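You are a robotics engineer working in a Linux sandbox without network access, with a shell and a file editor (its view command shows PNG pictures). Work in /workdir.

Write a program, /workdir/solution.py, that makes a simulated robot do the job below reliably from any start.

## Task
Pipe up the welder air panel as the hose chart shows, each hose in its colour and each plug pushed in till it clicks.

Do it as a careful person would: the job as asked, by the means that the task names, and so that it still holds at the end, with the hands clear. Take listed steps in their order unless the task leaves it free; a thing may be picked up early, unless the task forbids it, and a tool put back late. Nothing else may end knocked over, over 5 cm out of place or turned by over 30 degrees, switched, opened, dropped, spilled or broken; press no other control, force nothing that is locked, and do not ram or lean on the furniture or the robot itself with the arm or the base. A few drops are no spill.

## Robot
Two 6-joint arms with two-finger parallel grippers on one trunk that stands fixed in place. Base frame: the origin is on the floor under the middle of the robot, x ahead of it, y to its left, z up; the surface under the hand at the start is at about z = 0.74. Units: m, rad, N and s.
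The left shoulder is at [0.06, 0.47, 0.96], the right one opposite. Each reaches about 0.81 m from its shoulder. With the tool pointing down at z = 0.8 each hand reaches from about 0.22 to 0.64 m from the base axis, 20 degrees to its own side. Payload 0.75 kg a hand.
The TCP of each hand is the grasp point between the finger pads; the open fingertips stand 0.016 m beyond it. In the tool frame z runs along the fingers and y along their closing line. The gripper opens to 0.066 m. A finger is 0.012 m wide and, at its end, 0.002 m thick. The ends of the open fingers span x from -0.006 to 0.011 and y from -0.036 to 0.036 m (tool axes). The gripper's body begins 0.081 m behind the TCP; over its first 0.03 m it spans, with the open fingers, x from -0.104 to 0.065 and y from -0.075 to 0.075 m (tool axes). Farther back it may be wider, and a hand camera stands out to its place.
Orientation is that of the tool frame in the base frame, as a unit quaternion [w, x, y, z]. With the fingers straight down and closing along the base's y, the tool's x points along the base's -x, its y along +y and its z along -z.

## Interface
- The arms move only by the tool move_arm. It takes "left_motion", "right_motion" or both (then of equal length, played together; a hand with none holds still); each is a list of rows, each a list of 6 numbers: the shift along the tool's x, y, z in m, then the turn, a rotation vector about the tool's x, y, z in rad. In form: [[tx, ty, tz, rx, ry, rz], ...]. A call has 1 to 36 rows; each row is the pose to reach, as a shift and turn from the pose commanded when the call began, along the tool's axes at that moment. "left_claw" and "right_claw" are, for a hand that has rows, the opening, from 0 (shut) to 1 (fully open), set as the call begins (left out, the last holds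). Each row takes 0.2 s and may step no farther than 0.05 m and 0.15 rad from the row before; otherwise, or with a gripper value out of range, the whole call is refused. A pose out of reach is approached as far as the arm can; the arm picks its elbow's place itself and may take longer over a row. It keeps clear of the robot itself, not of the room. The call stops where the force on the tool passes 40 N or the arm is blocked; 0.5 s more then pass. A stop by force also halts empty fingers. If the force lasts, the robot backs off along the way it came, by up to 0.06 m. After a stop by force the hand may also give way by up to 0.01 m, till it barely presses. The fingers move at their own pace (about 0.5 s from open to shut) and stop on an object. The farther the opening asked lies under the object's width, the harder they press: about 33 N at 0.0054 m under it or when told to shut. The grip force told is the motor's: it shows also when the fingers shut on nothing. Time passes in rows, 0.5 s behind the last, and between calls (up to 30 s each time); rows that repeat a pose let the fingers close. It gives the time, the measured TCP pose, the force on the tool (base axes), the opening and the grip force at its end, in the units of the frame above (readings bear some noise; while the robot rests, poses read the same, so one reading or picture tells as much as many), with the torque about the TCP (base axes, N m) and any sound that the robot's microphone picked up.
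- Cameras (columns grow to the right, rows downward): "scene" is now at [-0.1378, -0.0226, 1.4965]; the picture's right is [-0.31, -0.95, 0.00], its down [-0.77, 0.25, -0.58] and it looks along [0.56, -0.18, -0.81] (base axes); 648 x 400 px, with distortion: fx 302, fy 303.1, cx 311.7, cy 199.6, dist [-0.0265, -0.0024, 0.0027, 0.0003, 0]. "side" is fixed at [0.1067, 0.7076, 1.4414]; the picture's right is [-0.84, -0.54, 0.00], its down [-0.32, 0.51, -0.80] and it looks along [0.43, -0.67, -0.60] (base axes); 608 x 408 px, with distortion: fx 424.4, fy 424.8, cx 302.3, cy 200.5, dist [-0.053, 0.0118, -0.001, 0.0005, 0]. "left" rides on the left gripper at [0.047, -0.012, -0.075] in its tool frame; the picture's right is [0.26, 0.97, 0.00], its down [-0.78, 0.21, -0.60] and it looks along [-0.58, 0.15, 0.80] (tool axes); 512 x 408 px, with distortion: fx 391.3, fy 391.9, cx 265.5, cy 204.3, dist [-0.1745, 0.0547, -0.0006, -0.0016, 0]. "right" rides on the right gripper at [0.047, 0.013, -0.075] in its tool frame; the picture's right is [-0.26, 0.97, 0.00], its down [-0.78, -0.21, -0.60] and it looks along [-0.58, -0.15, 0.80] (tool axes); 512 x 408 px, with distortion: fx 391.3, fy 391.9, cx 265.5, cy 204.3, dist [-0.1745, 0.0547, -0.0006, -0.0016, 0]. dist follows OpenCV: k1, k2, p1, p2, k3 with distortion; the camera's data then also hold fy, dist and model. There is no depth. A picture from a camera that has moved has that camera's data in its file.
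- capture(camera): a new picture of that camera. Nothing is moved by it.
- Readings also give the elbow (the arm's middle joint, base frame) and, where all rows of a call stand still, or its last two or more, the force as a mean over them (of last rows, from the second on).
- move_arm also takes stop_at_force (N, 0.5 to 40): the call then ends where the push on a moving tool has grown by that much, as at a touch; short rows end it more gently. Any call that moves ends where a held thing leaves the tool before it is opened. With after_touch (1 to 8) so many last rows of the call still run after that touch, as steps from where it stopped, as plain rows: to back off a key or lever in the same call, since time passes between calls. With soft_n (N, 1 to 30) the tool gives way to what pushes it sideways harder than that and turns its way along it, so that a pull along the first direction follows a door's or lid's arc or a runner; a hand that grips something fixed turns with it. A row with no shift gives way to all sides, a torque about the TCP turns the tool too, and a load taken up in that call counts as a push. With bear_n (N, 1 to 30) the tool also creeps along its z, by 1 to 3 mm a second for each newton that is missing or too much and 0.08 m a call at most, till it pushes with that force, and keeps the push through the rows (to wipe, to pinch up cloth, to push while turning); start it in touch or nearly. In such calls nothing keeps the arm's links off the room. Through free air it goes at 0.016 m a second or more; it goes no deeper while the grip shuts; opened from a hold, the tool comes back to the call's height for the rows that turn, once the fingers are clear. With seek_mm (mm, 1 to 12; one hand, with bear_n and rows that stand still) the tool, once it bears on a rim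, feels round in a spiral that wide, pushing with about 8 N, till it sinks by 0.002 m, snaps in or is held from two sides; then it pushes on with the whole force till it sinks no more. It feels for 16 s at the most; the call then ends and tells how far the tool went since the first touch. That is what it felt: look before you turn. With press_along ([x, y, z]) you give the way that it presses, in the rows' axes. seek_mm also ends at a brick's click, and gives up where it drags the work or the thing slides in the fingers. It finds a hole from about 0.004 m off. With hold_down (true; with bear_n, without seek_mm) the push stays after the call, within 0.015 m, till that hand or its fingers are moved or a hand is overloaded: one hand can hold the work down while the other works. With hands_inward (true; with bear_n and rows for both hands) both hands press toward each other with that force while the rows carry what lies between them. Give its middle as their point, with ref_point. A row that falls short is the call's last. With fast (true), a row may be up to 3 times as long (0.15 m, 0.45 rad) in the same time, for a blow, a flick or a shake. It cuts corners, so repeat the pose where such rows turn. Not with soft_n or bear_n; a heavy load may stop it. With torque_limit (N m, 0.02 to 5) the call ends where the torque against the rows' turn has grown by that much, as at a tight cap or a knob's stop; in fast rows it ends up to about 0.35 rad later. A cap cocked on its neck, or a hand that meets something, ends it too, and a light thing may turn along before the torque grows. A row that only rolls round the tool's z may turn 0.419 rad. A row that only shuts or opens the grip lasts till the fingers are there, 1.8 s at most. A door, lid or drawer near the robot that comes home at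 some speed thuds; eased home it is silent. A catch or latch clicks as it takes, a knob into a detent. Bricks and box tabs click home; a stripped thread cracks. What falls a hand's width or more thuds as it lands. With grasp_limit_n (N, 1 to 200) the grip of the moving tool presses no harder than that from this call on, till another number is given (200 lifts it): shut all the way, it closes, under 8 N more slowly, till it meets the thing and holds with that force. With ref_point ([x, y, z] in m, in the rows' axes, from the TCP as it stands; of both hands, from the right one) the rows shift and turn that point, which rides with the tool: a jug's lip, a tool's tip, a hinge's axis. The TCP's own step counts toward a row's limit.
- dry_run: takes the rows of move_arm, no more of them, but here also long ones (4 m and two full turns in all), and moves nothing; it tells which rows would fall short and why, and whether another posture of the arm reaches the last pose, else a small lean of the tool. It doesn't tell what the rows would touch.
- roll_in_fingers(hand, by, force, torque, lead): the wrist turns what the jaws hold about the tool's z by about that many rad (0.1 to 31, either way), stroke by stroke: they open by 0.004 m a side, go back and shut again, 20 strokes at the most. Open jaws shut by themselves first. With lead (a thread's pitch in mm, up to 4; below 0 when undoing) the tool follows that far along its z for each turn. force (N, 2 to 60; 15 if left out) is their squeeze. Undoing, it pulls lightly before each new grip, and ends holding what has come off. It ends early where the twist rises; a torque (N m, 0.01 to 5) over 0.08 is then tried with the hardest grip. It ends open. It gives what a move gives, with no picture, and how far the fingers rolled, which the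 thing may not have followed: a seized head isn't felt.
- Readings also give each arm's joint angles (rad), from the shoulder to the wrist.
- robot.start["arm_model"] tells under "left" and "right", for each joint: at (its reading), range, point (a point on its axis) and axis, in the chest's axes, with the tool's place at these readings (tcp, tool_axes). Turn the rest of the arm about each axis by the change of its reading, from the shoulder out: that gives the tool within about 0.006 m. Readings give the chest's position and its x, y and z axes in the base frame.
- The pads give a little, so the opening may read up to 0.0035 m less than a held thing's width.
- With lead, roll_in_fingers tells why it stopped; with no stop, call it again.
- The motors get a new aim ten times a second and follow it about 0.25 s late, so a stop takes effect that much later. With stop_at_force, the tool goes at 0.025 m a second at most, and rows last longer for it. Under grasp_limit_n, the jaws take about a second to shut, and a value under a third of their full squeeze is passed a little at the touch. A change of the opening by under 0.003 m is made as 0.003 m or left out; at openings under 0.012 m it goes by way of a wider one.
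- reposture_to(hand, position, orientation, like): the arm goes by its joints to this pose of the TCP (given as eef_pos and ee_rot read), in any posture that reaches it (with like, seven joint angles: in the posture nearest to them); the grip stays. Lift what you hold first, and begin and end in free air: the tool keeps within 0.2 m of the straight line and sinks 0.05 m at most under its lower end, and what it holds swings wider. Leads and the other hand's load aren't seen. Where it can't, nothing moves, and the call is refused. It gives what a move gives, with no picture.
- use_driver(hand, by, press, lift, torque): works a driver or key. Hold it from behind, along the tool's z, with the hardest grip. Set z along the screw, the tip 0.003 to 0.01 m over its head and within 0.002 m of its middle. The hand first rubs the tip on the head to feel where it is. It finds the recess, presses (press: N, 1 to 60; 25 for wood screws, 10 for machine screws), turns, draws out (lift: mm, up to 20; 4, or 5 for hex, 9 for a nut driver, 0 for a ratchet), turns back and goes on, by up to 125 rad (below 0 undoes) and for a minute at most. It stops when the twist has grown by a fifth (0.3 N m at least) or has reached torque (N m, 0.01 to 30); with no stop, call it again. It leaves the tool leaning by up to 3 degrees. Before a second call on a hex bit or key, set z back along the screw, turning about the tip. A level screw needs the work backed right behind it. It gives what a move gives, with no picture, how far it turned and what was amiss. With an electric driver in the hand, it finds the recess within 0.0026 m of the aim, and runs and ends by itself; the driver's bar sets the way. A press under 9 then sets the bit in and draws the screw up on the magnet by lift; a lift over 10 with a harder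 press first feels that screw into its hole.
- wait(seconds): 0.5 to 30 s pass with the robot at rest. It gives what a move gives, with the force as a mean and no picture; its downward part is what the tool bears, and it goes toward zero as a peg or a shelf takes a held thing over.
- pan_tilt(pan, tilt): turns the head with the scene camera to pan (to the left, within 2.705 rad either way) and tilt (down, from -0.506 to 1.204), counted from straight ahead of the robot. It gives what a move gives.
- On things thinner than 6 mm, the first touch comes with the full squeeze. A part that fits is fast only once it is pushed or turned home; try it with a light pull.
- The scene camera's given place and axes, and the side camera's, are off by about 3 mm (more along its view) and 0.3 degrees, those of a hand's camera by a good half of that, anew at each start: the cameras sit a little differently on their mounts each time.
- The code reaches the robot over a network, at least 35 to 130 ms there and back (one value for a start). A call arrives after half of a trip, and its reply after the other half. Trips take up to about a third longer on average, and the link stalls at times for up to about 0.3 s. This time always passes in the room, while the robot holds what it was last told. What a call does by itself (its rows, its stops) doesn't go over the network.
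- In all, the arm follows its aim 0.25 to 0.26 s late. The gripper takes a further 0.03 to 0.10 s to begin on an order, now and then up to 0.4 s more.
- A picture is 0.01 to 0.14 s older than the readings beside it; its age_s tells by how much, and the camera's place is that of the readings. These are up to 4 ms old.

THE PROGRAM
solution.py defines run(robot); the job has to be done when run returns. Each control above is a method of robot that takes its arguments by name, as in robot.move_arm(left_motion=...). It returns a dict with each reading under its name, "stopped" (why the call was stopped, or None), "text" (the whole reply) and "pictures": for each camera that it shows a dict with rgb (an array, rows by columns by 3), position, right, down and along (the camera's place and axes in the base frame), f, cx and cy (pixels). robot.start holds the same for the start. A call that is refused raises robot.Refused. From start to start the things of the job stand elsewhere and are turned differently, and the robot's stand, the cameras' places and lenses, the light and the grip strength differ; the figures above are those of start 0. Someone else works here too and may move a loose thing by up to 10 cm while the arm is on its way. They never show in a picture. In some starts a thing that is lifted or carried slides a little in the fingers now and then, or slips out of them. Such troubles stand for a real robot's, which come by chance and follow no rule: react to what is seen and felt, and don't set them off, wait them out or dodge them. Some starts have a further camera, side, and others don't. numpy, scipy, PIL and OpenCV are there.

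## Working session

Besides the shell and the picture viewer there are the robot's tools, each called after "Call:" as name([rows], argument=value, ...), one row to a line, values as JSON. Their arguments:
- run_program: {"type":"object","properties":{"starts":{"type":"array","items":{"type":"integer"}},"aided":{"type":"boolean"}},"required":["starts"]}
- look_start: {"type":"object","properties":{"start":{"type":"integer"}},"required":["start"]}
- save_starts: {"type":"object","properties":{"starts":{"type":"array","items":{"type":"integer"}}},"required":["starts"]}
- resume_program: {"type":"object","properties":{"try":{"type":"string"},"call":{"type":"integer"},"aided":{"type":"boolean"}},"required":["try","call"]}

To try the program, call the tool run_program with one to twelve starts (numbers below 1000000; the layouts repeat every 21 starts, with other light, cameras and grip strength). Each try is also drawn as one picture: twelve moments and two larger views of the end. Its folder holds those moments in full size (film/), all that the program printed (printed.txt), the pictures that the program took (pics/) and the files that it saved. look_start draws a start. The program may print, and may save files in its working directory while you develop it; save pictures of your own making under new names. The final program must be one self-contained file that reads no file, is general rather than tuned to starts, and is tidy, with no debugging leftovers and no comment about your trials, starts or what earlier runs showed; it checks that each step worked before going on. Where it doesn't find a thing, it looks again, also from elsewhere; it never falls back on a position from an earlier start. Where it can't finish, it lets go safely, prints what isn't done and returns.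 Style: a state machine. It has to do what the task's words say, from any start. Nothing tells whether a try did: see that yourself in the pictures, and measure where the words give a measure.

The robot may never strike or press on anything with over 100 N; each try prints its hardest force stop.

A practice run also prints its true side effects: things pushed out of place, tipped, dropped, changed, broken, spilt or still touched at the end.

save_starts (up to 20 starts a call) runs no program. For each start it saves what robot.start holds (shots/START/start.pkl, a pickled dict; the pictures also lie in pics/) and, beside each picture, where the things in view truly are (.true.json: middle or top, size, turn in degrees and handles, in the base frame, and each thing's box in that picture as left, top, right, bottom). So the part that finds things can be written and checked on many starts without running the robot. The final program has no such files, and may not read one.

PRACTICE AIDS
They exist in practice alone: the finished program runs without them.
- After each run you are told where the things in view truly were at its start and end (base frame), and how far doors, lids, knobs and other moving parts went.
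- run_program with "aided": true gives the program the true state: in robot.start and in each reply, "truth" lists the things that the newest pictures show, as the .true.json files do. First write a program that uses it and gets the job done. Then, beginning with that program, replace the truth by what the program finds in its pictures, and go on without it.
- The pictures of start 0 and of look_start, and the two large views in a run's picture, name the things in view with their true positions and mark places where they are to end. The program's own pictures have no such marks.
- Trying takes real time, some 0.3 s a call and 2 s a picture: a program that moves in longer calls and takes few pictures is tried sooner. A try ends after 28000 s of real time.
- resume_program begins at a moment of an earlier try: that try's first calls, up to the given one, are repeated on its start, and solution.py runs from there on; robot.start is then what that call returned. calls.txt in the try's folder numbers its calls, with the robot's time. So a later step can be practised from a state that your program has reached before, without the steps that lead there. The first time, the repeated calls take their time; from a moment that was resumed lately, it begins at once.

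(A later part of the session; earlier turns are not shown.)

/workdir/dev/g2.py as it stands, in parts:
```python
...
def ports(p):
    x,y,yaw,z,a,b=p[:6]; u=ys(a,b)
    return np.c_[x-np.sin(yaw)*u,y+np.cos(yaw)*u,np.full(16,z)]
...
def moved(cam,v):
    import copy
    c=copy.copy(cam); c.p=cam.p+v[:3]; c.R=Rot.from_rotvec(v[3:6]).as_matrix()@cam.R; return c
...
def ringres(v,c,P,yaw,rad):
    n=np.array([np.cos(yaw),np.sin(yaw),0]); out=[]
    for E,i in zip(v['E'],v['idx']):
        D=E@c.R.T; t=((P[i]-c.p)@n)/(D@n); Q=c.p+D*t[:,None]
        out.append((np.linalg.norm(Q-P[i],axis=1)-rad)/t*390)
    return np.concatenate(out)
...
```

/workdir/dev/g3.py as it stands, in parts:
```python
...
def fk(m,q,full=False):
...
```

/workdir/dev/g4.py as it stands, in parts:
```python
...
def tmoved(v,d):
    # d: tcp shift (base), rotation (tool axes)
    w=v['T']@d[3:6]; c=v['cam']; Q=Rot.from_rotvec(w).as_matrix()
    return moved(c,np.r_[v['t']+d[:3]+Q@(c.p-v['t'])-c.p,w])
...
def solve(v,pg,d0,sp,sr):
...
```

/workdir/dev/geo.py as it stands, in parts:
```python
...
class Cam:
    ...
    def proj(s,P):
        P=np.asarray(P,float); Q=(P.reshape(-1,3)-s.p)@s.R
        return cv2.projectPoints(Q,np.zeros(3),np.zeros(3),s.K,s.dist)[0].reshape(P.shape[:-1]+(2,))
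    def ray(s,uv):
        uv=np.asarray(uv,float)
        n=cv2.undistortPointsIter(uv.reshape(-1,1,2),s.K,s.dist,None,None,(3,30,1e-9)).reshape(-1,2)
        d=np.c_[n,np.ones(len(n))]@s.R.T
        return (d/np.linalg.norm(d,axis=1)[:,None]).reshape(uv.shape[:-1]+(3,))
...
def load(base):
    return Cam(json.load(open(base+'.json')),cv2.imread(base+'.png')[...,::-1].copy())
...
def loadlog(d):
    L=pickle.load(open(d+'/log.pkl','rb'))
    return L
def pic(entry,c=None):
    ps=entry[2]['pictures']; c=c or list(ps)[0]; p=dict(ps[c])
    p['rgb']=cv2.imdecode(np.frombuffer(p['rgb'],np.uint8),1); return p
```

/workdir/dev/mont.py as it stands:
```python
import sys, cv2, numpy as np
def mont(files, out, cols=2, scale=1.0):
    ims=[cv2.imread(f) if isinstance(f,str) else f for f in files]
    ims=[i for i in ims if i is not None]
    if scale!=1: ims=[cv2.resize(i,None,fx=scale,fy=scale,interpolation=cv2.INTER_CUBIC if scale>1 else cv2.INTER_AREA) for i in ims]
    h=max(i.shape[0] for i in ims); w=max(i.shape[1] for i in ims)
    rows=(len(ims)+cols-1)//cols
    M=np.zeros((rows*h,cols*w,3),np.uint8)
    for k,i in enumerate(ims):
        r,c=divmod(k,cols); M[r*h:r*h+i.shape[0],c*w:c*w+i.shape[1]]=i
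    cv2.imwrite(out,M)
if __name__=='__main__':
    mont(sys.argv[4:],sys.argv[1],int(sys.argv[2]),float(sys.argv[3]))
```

View /workdir/dev/m1.png

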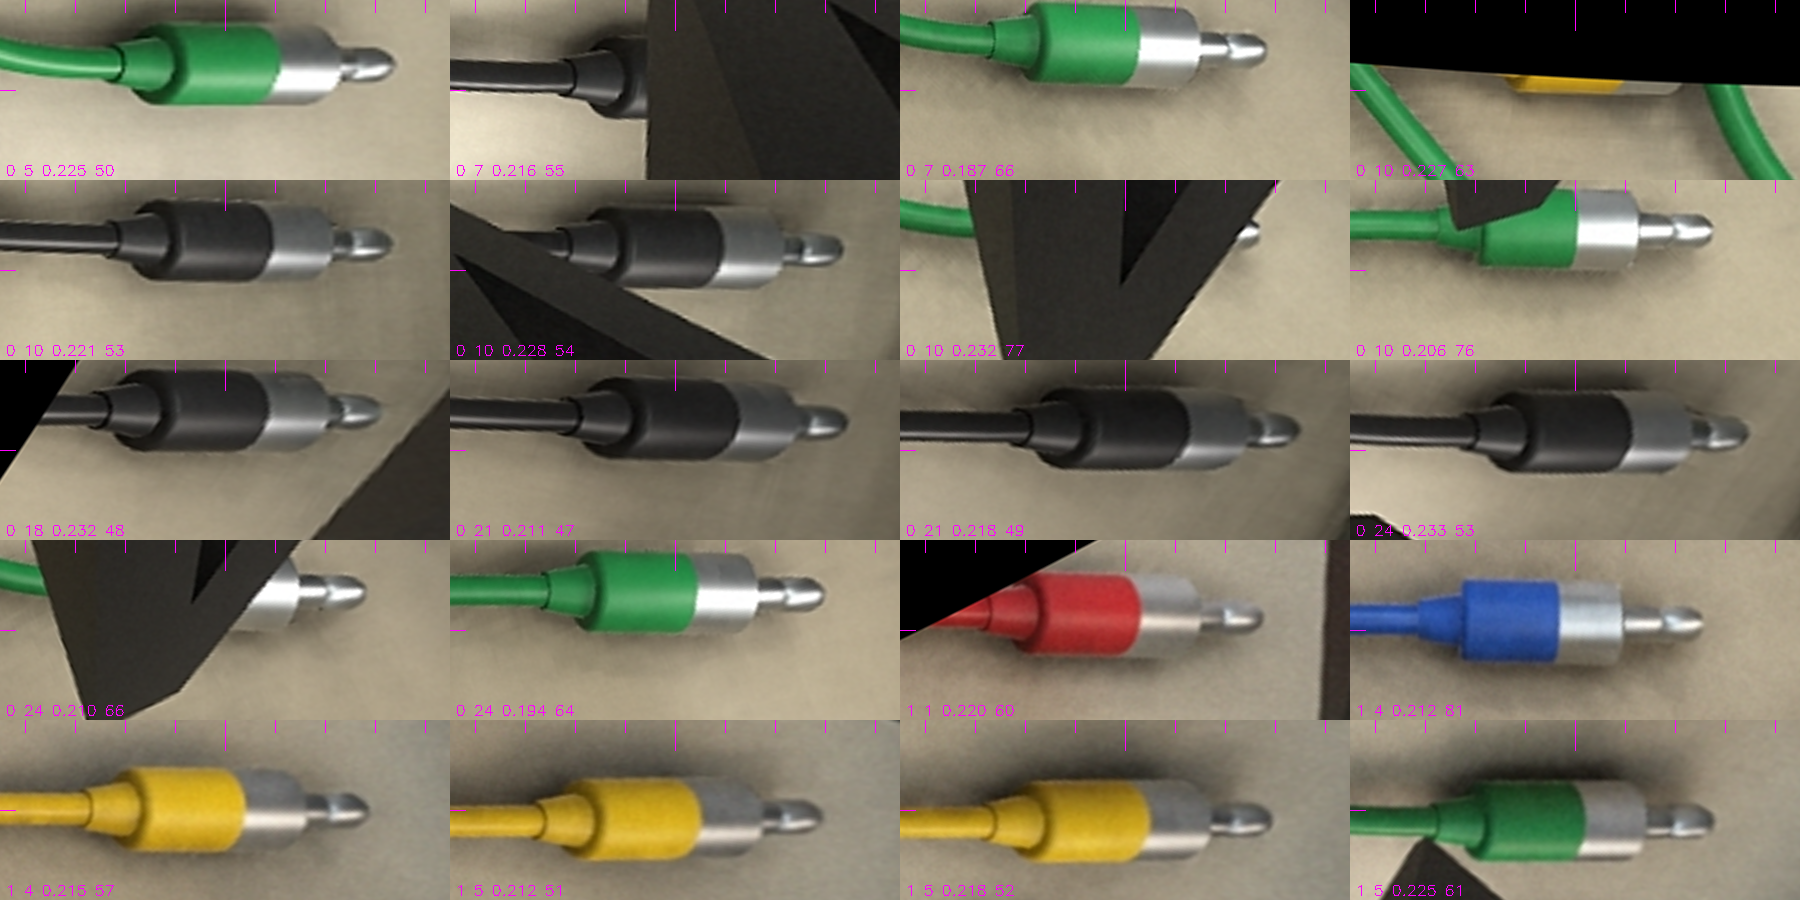

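```bash
cd /workdir; cat > dev/g6.py <<'E'
import sys; sys.path.insert(0,'dev')
from g4 import *
def grav(v):
    pt=v['pt']; ax=v['ax']; tcp=v['t']
    ms=[(0.8,0.5*(pt[1]+pt[2]),1),(0.8,0.5*(pt[2]+pt[4]),2),(0.7,pt[4]+0.4*(tcp-pt[4]),5)]
    return np.array([sum(np.cross(c-pt[j],[0,0,-9.8*m])@ax[j] for m,c,k in ms if k>=j) for j in range(6)])
def jac(v): return np.r_[np.cross(v['ax'],v['t']-v['pt']).T,v['T'].T@v['ax'].T]
for s in (0,1,5):
  V,pg=pickle.load(open(f'dev/ba{s}.pkl','rb'))
  V=[v for v in V if abs(v['r'][v['h']+'_joint angles'][1])<1.05 and len(v['idx'])>1]
  for v in V: v['J']=jac(v); v['g']=grav(v)
  for mode in (0,1,2):
    def cam(x,v):
        o=x[12:21] if v['h']=='left' else x[21:30]
        dq=o[:6]+(x[6:12]*v['g'] if mode else 0)
        d=v['J']@dq
        c=tmoved(v,d); c.p=c.p+v['T']@o[6:9]; return c,d
    def f(x):
        p=pg.copy(); p[:4]+=x[:4]; p[5]+=x[4]; P=ports(p); out=[x[:4]/[.005,.008,.01,.005],x[6:12]/0.05,x[18:21]/0.002,x[27:30]/0.002,x[12:18]/0.05,x[21:27]/0.05]
        for k,v in enumerate(V):
            c=cam(x,v)[0]
            if mode==2:
                e=x[30+6*k:36+6*k]; out.append(e/0.004); dd=v['J']@e; w=v['T']@dd[3:]; c=moved(c,np.r_[dd[:3]+np.cross(w,c.p-v['t']),w])
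            out.append(ringres(v,c,P,p[2],p[6]+x[5])/1.0)
        return np.concatenate(out)
    r=least_squares(f,np.zeros(30+(6*len(V) if mode==2 else 0)),x_scale=0.01,max_nfev=15)
    x=r.x; print(s,mode,'rms %.2f'%np.sqrt(np.mean(r.fun[28:]**2)),'panel',np.round(x[:6]*1000,1),'flex deg/Nm',np.round(np.degrees(x[6:12]),2))
    print('    L',np.round(np.degrees(x[12:18]),1),np.round(x[18:21]*1000,1),'R',np.round(np.degrees(x[21:27]),1),np.round(x[27:30]*1000,1))
    if mode==2:
        print('    per-view sd deg',np.round(np.degrees(x[30:].reshape(-1,6).std(0)),2))
        if s==0:
          for k,v in enumerate(V): print('     ',v['h'][0],np.round(v['r'][v['h']+'_eef_pos'],2),np.round(np.degrees(x[30+6*k:36+6*k]),1),np.round(v['g'],1))
E
time python3 dev/g6.py
```

```text
0 0 rms 0.47 panel [ 3.8  1.7 30.9  0.5  0.2 -0.2] flex deg/Nm [ 0. -0. -0. -0. -0. -0.]
    L [-1.6 -0.2  0.1  1.9  1.3 -1.7] [ 1.3  0.6 -0.5] R [ 2.4  0.3 -0.6 -4.8 -2.8 -3.1] [0.9 0.5 0.2]
0 1 rms 0.46 panel [ 3.8  1.7 31.  -0.7  0.2 -0.2] flex deg/Nm [ 0.   -0.01 -0.04  0.01 -0.03  0.  ]
    L [-1.6 -0.   0.2  1.9  1.3 -1.7] [ 1.5  0.7 -0.2] R [ 2.4  0.4 -0.5 -4.7 -2.8 -3.1] [1.1 0.4 0.5]
0 2 rms 0.33 panel [-4.5 -4.4 17.1 -8.3 -0.1 -0.2] flex deg/Nm [-0.    0.01 -0.09  0.85  0.08  0.  ]
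    L [-0.7  0.3  0.7  2.3  0.8 -1.8] [-0.2  1.9  1.1] R [ 2.6 -0.   1.4 -3.8 -3.1 -2.6] [-0.3 -1.2 -0.3]
    per-view sd deg [0.06 0.07 0.05 0.05 0.08 0.07]
      l [0.36 0.27 0.92] [-0.  -0.1  0.1  0.   0.1 -0. ] [ 0.   4.5  2.9 -0.  -0.   0. ]
      l [0.44 0.26 0.84] [ 0.   0.1 -0.  -0.   0.  -0.1] [ 0.   5.5  2.6  0.1  0.1 -0. ]
      l [0.49 0.25 0.81] [ 0.   0.1  0.  -0.  -0.  -0.1] [0.  6.  2.5 0.1 0.1 0. ]
      l [0.49 0.15 0.81] [ 0.  -0.   0.  -0.  -0.1 -0. ] [0.  7.  2.8 0.1 0.1 0. ]
      l [0.4  0.15 0.85] [ 0.1 -0.1 -0.1 -0.  -0.  -0. ] [ 0.   6.5  2.8  0.1 -0.   0. ]
      l [0.4  0.15 0.85] [0.  0.  0.  0.  0.  0.1] [ 0.   5.9  2.8  0.   0.1 -0. ]
      l [0.36 0.1  0.92] [-0.  -0.1  0.   0.   0.   0.1] [0.  6.6 3.1 0.  0.  0. ]
      l [0.42 0.05 0.83] [-0.  -0.1  0.   0.   0.1  0.1] [0.  7.6 3.  0.1 0.1 0. ]
      l [0.49 0.05 0.81] [-0.1 -0.  -0.1  0.  -0.1  0. ] [0.  8.1 3.1 0.2 0.1 0. ]
      l [0.49 0.18 0.79] [ 0.   0.1 -0.  -0.  -0.1 -0.1] [0.  6.8 2.6 0.1 0.1 0. ]
      l [0.42 0.18 0.91] [-0.1 -0.   0.   0.   0.   0. ] [ 0.   5.9  3.   0.1  0.1 -0. ]
      l [0.42 0.18 0.91] [-0.1  0.1 -0.  -0.   0.   0. ] [ 0.   5.9  3.   0.1  0.1 -0. ]
      r [ 0.36 -0.27  0.92] [-0.  -0.1  0.  -0.1  0.1 -0. ] [ 0.   4.5  2.9 -0.   0.   0. ]
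      r [ 0.44 -0.26  0.84] [ 0.1  0.1  0.   0.1  0.  -0.1] [ 0.   5.4  2.6  0.1  0.1 -0. ]
      r [ 0.49 -0.25  0.81] [ 0.   0.   0.1 -0.   0.2 -0.1] [ 0.   6.1  2.5  0.1  0.1 -0. ]
      r [ 0.49 -0.15  0.81] [ 0.   0.1  0.  -0.   0.  -0. ] [ 0.   7.   2.8  0.1  0.1 -0. ]
      r [ 0.4  -0.15  0.85] [ 0.1 -0.1 -0.   0.1 -0.1 -0.1] [ 0.   6.5  2.8  0.1 -0.  -0. ]
      r [ 0.4  -0.15  0.85] [ 0.1  0.  -0.  -0.  -0.2 -0. ] [ 0.   5.9  2.8  0.   0.1 -0. ]
      r [ 0.36 -0.1   0.92] [-0.  -0.  -0.1  0.  -0.1  0.1] [0.  6.6 3.1 0.  0.  0. ]
      r [ 0.42 -0.05  0.83] [-0.  -0.  -0.1  0.1 -0.   0.1] [ 0.   7.6  3.   0.1  0.1 -0. ]
      r [ 0.49 -0.05  0.81] [-0.1 -0.   0.1  0.   0.1  0.1] [ 0.   8.1  3.1  0.2  0.1 -0. ]
      r [ 0.49 -0.18  0.8 ] [0.  0.1 0.  0.  0.1 0. ] [ 0.   6.8  2.6  0.1  0.1 -0. ]
      r [ 0.42 -0.18  0.91] [-0.1 -0.1 -0.  -0.   0.  -0.1] [ 0.   5.8  3.   0.1  0.1 -0. ]
      r [ 0.42 -0.18  0.91] [-0.1  0.  -0.1 -0.1 -0.   0.1] [ 0.   5.8  3.   0.1  0.1 -0. ]
1 0 rms 0.50 panel [ -3.8  -4.2 -17.6   0.7  -0.1  -0.2] flex deg/Nm [ 0. -0. -0.  0. -0. -0.]
    L [ 0.6 -0.5  0.1  0.3 -0.2 -1.9] [0.9 1.  0.1] R [-0.1 -0.1  0.  -1.4  2.2  3.3] [-1.5  3.2 -0.4]
1 1 rms 0.49 panel [ -4.   -4.2 -17.5  -0.2  -0.1  -0.2] flex deg/Nm [ 0.    0.01 -0.06  0.16  0.09 -0.09]
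    L [ 0.6 -0.6  0.4  0.3 -0.2 -1.9] [1.2 1.  0.9] R [-0.1 -0.2  0.2 -1.4  2.2  3.3] [-1.3  3.2  0.2]
1 2 rms 0.35 panel [ -6.3  -4.4 -13.7 -10.3  -0.1  -0.2] flex deg/Nm [-0.   -0.02 -0.11  0.32  0.08 -0.  ]
    L [ 0.8  0.5  0.8  0.9 -0.7 -1.7] [-0.9  1.3  0.4] R [ 0.2  0.8  0.9 -1.1  1.1  3.2] [-2.2  0.4  0.8]
    per-view sd deg [0.05 0.05 0.04 0.06 0.08 0.08]
5 0 rms 0.50 panel [-0.9 -3.4 16.  -2.3 -0.1 -0.3] flex deg/Nm [-0. -0. -0.  0. -0. -0.]
    L [ 1.2  0.3  0.1 -4.6  0.8  0.7] [-2.2 -3.7 -0.1] R [ 1.1  0.2  0.1 -1.3 -1.1 -3.4] [-1.   2.4 -1.2]
5 1 rms 0.48 panel [ 0.6 -3.5 15.5 -6.9 -0.1 -0.2] flex deg/Nm [ 0.   -0.05  0.04  0.41  0.1   0.09]
    L [ 1.1  1.2 -0.4 -4.7  0.7  0.7] [-1.9 -3.7  1.2] R [ 1.   1.1 -0.3 -1.3 -1.2 -3.4] [-0.7  2.7  0. ]
5 2 rms 0.36 panel [ -3.4   1.3  23.9 -11.6  -0.   -0.2] flex deg/Nm [ 0.    0.02 -0.28 -0.27  1.75  0.  ]
    L [ 1.3  0.8  1.3 -3.7  0.8  0.9] [-3.8 -1.5 -1.1] R [ 1.8  1.   0.7 -1.7 -1.8 -2.8] [-0.2  1.2  2.1]
    per-view sd deg [0.07 0.06 0.07 0.07 0.09 0.07]
real	0m17.572s
user	0m25.211s
sys	0m0.156s
```

```bash
cd /workdir; cat > dev/g7.py <<'E'
import sys; sys.path.insert(0,'dev')
from g3 import *
def Rq(q): return Rot.from_quat([q[1],q[2],q[3],q[0]]).as_matrix()
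for s in (0,5):
  L=loadlog(f'runs/003_start{s}'); M=L[0][2]['arm_model']; r0=L[0][2]
  cmd={h:(np.array(r0[h+'_eef_pos']),Rq(r0[h+'_ee_rot'])) for h in ('left','right')}; lost={}; prev=r0
  for n,kw,r in L:
    if n!='move_arm': continue
    h='left' if 'left_motion' in kw else 'right'; row=np.array(kw[h+'_motion'][-1]); p,R=cmd[h]
    cmd[h]=(p+R@row[:3],R@Rot.from_rotvec(row[3:]).as_matrix())
    if 'out of reach' in r['text']: lost[h]=1
    if h in lost: prev=r; continue
    q=np.array(r[h+'_joint angles']); t,T,ax,pt=fk(M[h],q,True)
    Jm=np.r_[np.cross(ax,t-pt).T,ax.T]
    e=np.r_[np.array(r[h+'_eef_pos'])-cmd[h][0],Rot.from_matrix(Rq(r[h+'_ee_rot'])@cmd[h][1].T).as_rotvec()]
    print(s,h[0],'dq',np.round((q-prev[h+'_joint angles'])[J],2),'err mrad',np.round(1000*np.linalg.solve(Jm,e)).astype(int),len(kw[h+'_motion'])); prev=r
E
python3 dev/g7.py
```

```text
0 l dq [-1.06 -0.59  1.02  0.01 -0.44 -1.06] err mrad [-10   3   3  12   2 -11] 11
0 r dq [-0.88 -0.5   0.8   0.01 -0.29 -0.88] err mrad [ 6 16 -7  9  3  6] 10
0 l dq [ 0.6   0.44 -0.31 -0.   -0.14  0.6 ] err mrad [ -4 -11   7   9   6  -4] 7
0 l dq [-0.02  0.24  0.03 -0.28 -0.52  0.18] err mrad [  4  -5 -13  16   2 -10] 5
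0 l dq [ 0.01  0.13 -0.09 -0.25 -0.12  0.24] err mrad [ -1 -11  12  16  -1  -5] 3
0 l dq [ 0.18  0.16 -0.3   0.02  0.18  0.1 ] err mrad [-4 -9 12  8 -9 -6] 4
0 l dq [ 0.13 -0.12  0.03  0.15  0.36  0.44] err mrad [ -8  31 -11   6  -3 -16] 6
0 l dq [-0.08 -0.12  0.2   0.22 -0.32 -1.17] err mrad [ -2  28  -9  14   6 -11] 9
0 l dq [ 0.09  0.07 -0.42  0.12  0.6   0.51] err mrad [-7 -8  2  0  3 -7] 6
0 l dq [ 0.06  0.26 -0.11 -0.28 -0.31  0.2 ] err mrad [ -8  -6   0  13   9 -10] 4
0 l dq [-0.05  0.14 -0.16 -0.14 -0.07  0.02] err mrad [  3  -3  -6  13  15 -11] 3
0 r dq [ 0.58  0.43 -0.29 -0.   -0.15  0.58] err mrad [ -1 -16  21   7  -6  -3] 7
0 r dq [-0.02  0.24  0.02 -0.28 -0.52  0.19] err mrad [  9 -13  -4   4   0   9] 5
0 r dq [ 0.01  0.14 -0.1  -0.24 -0.11  0.22] err mrad [  0 -11   5  19   4 -10] 3
0 r dq [ 0.18  0.16 -0.3   0.03  0.19  0.09] err mrad [ 0 -5 -3  5  3 -3] 4
0 r dq [ 0.12 -0.12  0.04  0.15  0.35  0.45] err mrad [ -4  32 -13  -1  -2 -10] 6
0 r dq [-0.08 -0.12  0.2   0.21 -0.32 -1.15] err mrad [  4  30 -15  -5  12  14] 9
0 r dq [ 0.09  0.07 -0.41  0.13  0.59  0.49] err mrad [-3 -6  3 -3  0 -6] 6
0 r dq [ 0.06  0.26 -0.11 -0.28 -0.3   0.2 ] err mrad [-4 -7  1  8 10 -7] 4
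0 r dq [-0.06  0.14 -0.15 -0.15 -0.08  0.03] err mrad [ 1 -8  8  1  4  2] 3
5 l dq [-1.09 -0.83  1.38  0.02 -0.56 -1.1 ] err mrad [-12  13  -1  19   0 -18] 12
5 r dq [-0.42 -0.44  0.71  0.   -0.27 -0.42] err mrad [ 0  7 -2  4  0 -1] 7
5 l dq [ 0.59  0.43 -0.3  -0.01 -0.14  0.59] err mrad [ -7 -15  12  12   1 -12] 7
5 l dq [-0.02  0.24  0.03 -0.26 -0.51  0.17] err mrad [  0 -13  -5  28   7 -23] 5
5 l dq [ 0.01  0.14 -0.1  -0.25 -0.13  0.23] err mrad [ -5 -12   5  38  -1 -36] 3
5 l dq [ 0.18  0.15 -0.3   0.02  0.19  0.11] err mrad [ -6 -14   8  16  -4 -17] 4
5 l dq [ 0.13 -0.12  0.03  0.14  0.36  0.46] err mrad [ -4  28 -11   4   0  -9] 6
5 l dq [-0.08 -0.12  0.2   0.21 -0.32 -1.16] err mrad [ 2 24 -9  5  6  2] 9
5 l dq [ 0.09  0.06 -0.4   0.13  0.59  0.5 ] err mrad [ -4 -18  15  -2  -7  -8] 6
5 l dq [ 0.06  0.26 -0.12 -0.28 -0.3   0.2 ] err mrad [ -4 -12   5  10   8  -7] 4
5 l dq [-0.06  0.14 -0.14 -0.15 -0.08  0.02] err mrad [  2 -17  19  10  -4  -4] 3
5 r dq [ 0.59  0.44 -0.3  -0.01 -0.14  0.59] err mrad [  0 -12  14  -3  -3   1] 7
5 r dq [-0.03  0.24  0.03 -0.28 -0.51  0.18] err mrad [ 5 -9 -6 -4  9 -1] 5
5 r dq [ 0.    0.14 -0.1  -0.25 -0.12  0.23] err mrad [ -7  -8   8   7   0 -15] 3
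5 r dq [ 0.18  0.16 -0.3   0.02  0.19  0.1 ] err mrad [-3 -7  6 -8 -2 -1] 4
5 r dq [ 0.13 -0.12  0.04  0.15  0.35  0.45] err mrad [  0  28  -6 -11  -2   0] 6
5 r dq [-0.09 -0.12  0.19  0.22 -0.32 -1.16] err mrad [  3  28 -12 -11  13  13] 9
5 r dq [ 0.09  0.07 -0.41  0.13  0.6   0.49] err mrad [ -2  -2   1 -12   3  -5] 6
5 r dq [ 0.06  0.26 -0.11 -0.29 -0.3   0.2 ] err mrad [-4 -3  3 -6 12 -3] 4
5 r dq [-0.06  0.14 -0.16 -0.14 -0.07  0.02] err mrad [  0   0  -5   1  16 -10] 3
```

```bash
cd /workdir; python3 - <<'E'
import sys; sys.path.insert(0,'dev')
from geo import *
from mont import mont
L=loadlog('runs/003_start5')
C=[e for e in L if e[0]=='capture' and e[1]['camera']=='right']
ims=[]
for e in (C[0],C[-2],C[-1]):
    im=(255*(pic(e)['rgb'][...,::-1]/255.)**0.55).astype(np.uint8); im=cv2.resize(im,None,fx=1.25,fy=1.25)
    for x in range(0,512,50): cv2.line(im,(int(x*1.25),0),(int(x*1.25),8),(255,0,255))
    for y in range(0,408,50): cv2.line(im,(0,int(y*1.25)),(8,int(y*1.25)),(255,0,255))
    ims.append(im)
mont(ims,'dev/m1.png',3)
print([e[2]['right_finger_gap'] for e in L if e[0]=='move_arm'][-4:])
E
```

```text
[0.0661, 0.04, 0.0169, 0.0169]
```

View /workdir/dev/m1.png

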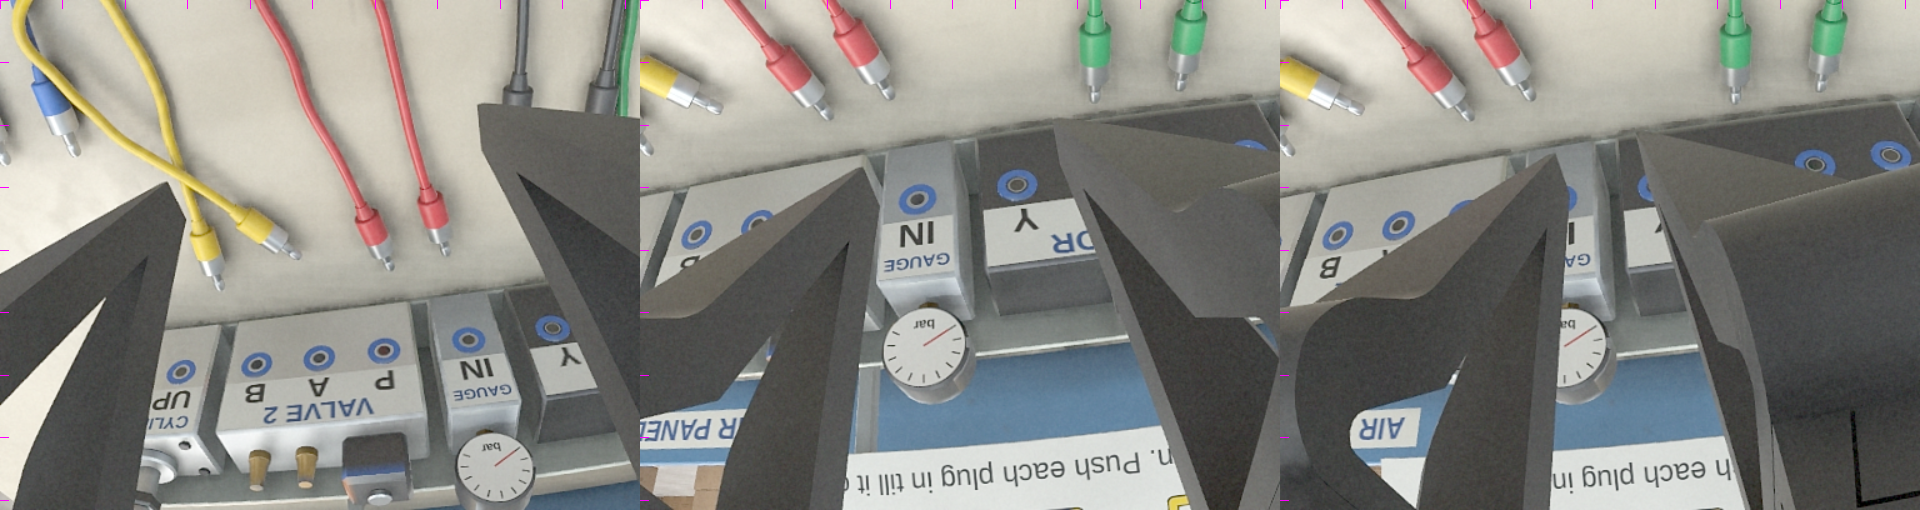

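```bash
cd /workdir; cat > dev/g8.py <<'E'
import sys; sys.path.insert(0,'dev')
from geo import *
from mont import mont
from scipy.optimize import minimize
def Rq(q): return Rot.from_quat([q[1],q[2],q[3],q[0]]).as_matrix()
S=[]
for s in (0,1,5):
    L=loadlog(f'runs/003_start{s}')
    for h in ('left','right'):
        out=[];last=None
        for e in L:
            if e[0]=='move_arm': last=e[2]
            if e[0]=='capture' and e[1]['camera']==h:
                c=Cam(pic(e)); T=Rq(last[h+'_ee_rot']); c.p=T.T@(c.p-last[h+'_eef_pos']); c.R=T.T@c.R
                g=c.rgb.astype(np.float32).mean(2); out.append((c,last[h+'_finger_gap'],g/np.percentile(g,90)))
        g0=np.max([o[2] for o in out[:12]],0)
        uv=np.stack(np.meshgrid(np.arange(0,512,2),np.arange(0,408,2)),-1).astype(float); c=out[0][0]
        d=c.ray(uv)@c.R; n=d[...,:2]/d[...,2:]
        gx,gy=np.meshgrid(np.arange(-.7,.7,.004),np.arange(-.55,.55,.004))
        m=c.proj(c.p+np.stack([gx,gy,np.ones_like(gx)],-1)@c.R.T).astype(np.float32)
        S.append([(c,gap,cv2.remap(np.clip((g-0.38)*8,-.4,1).astype(np.float32),m[...,0],m[...,1],1)) for gap,g in ((0.0661,g0),(out[-2][1],out[-2][2]),(out[-1][1],out[-1][2]))])
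print(S[0][0][0].p,S[1][0][0].p)
def mask(c,gap,v,off):
    M=np.zeros((275,350),np.uint8); a,b,zt,a2,b2,a3,t3,b3,t4=v
    for sg in(-1,1):
        P=np.array([[a,0,zt],[b,0,zt],[a,2,zt],[b,2,zt],[a2,0,-50],[b2,0,-50],[a3,t3,-50],[b3,t4,-50]])*1e-3
        P[:,1]=sg*(P[:,1]+gap/2); Q=(P-c.p-off*1e-3)@c.R; n=Q[:,:2]/np.maximum(Q[:,2:],1e-3)
        cv2.fillConvexPoly(M,cv2.convexHull(np.round((n+[.7,.55])/.004*16).astype(np.int32)),255,cv2.LINE_AA,4)
    return M
def cost(v,offs,ks=range(6)): return sum((mask(c,gap,v,offs[k])*g).sum()/255 for k in ks for c,gap,g in S[k])
v=np.array([-6,6,16,-15,15,-15,25,15,25.]); offs=np.zeros((6,3))
for it in range(3):
    v=minimize(lambda x:cost(x,offs),v,method='Powell',options=dict(maxiter=4,xtol=.05)).x
    for k in range(6):
        def f(o): 
            O=offs.copy(); O[k]=o; return cost(v,O,[k])+5*o@o
        offs[k]=minimize(f,offs[k],method='Nelder-Mead',options=dict(initial_simplex=offs[k]+np.r_[np.zeros((1,3)),np.eye(3)],xatol=.05,fatol=1)).x
    print(np.round(v,1),np.round(offs,1).tolist())
ims=[]
for k in (0,5):
  for c,gap,g in S[k]:
    im=cv2.cvtColor((g*150+100).astype(np.uint8),cv2.COLOR_GRAY2BGR); cs,_=cv2.findContours((mask(c,gap,v,offs[k])>127).astype(np.uint8),0,1); cv2.drawContours(im,cs,-1,(0,0,255)); ims.append(im)
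mont(ims,'dev/m1.png',3,1.2)
E
time python3 dev/g8.py
```

```text
[ 0.04640408 -0.01286853 -0.07534668] [ 0.0466756   0.01196293 -0.07593614]
[  0.2   5.3  15.8  -5.   -4.9 -65.2  41.8  21.   38.2] [[4.0, 1.5, -3.8], [2.5, -1.7, -3.0], [1.2, 2.8, -4.2], [-1.4, 2.6, -0.2], [0.0, -1.7, -3.2], [0.6, 0.4, -4.8]]
[  1.3   8.9  11.1  -5.   -5.1 -68.2  37.7  18.6  38.8] [[4.2, 1.4, -4.7], [2.9, -1.5, -3.7], [1.9, 2.3, -5.7], [-1.6, 2.4, -0.4], [-0.1, -1.9, -2.9], [0.6, 0.6, -4.5]]
[  0.7   9.   10.6  -5.2  -5.3 -67.   37.4  18.7  38.8] [[4.1, 1.4, -4.3], [2.9, -1.5, -3.6], [1.8, 2.3, -5.3], [-1.5, 2.5, -0.7], [-0.2, -1.9, -2.7], [0.8, 0.8, -5.0]]
real	0m3.017s
user	0m2.967s
sys	0m0.157s
```

View /workdir/dev/m1.png

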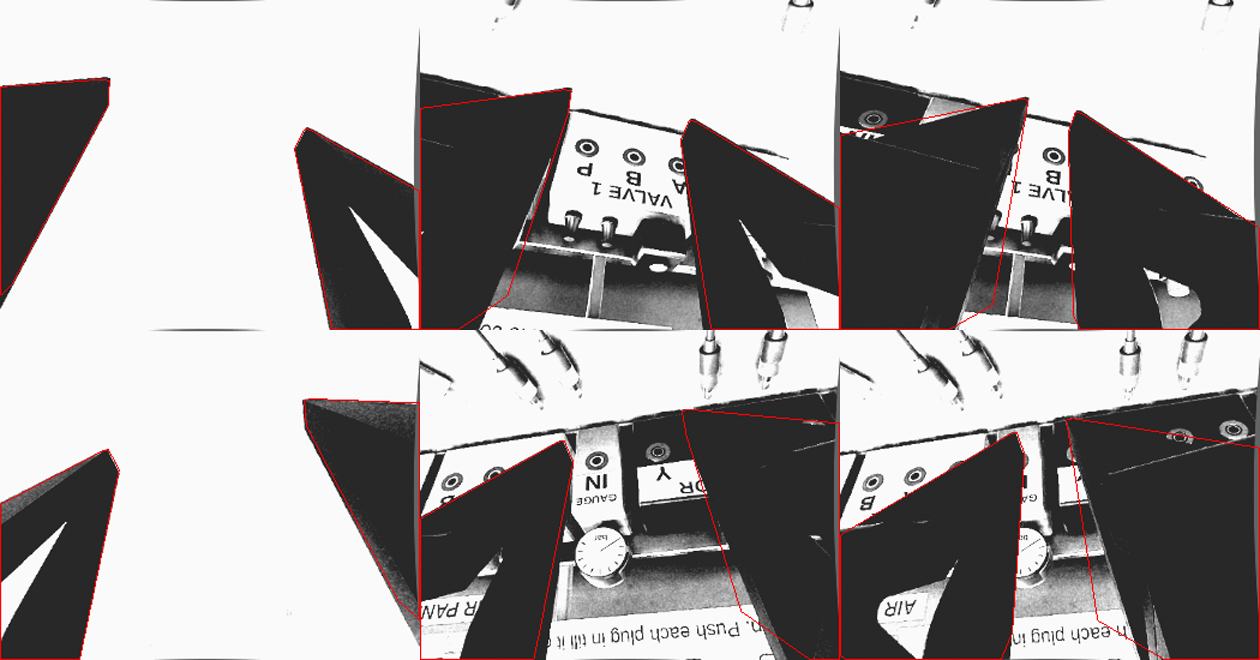

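```bash
cd /workdir; cat > dev/g9.py <<'E'
exec(open('dev/g8.py').read().split("print(S[0]")[0])
from scipy.optimize import least_squares
c=S[5][0][0]
G=[.0661,.04,.0169]
up=[(0,-1,167,182),(0,1,478,103),(1,-1,226,167),(1,1,413,118),(2,-1,275,153),(2,1,355,130)]
lo=[(0,-1,185,220),(0,1,481,150),(1,-1,241,205),(1,1,420,165),(2,-1,287,195)]
outer=[(0,-1,0,292),(0,1,640,118),(1,1,600,165),(2,-1,35,300),(2,1,555,187)]
inner=[(0,-1,128,510),(0,1,640,455),(1,-1,201,510),(1,1,555,510),(2,-1,258,510),(2,1,472,510)]
def P(v,g,sg,dy): return np.array([v[0],sg*(v[1]+G[g]*500)+dy,v[2]])*1e-3
def f(x):
    o=[]
    for S_,v in ((up,x[:3]),(lo,x[3:6])):
        for g,sg,u,w in S_: o+=list(c.proj(P(v,g,sg,x[6]))-np.array([u,w])/1.25)
    for S_,v,e in ((outer,x[:3],[x[7],x[8],-50]),(inner,x[3:6],[x[9],x[10],-50])):
        for g,sg,u,w in S_:
            n=np.cross(P(v,g,sg,x[6])-c.p,P(e,g,sg,x[6])-c.p); o.append(400*n@c.ray(np.array([u,w])/1.25)/np.linalg.norm(n))
    return np.array(o)
r=least_squares(f,[6,2,16,-6,0,16,0,15,25,-15,0]); print(np.round(r.x,1),np.round(r.fun,1))
E
python3 dev/g9.py
```

```text
[  7.7   0.3  17.5  -2.    0.2  16.5  -1.4  20.6  30.2 -25.4   7.9] [ 0.9 -1.  -1.5  1.5 -2.4 -0.8 -0.5  0.9 -0.5 -0.3  1.1  1.9  0.7 -0.5
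  0.4  0.4 -1.5  1.1  0.2 -0.8  1.4 -0.5 -7.3 -4.9  7.4  6.6 -1.  -0.4
 -3.3 -3.7  2.6  3.5  0.2]
```

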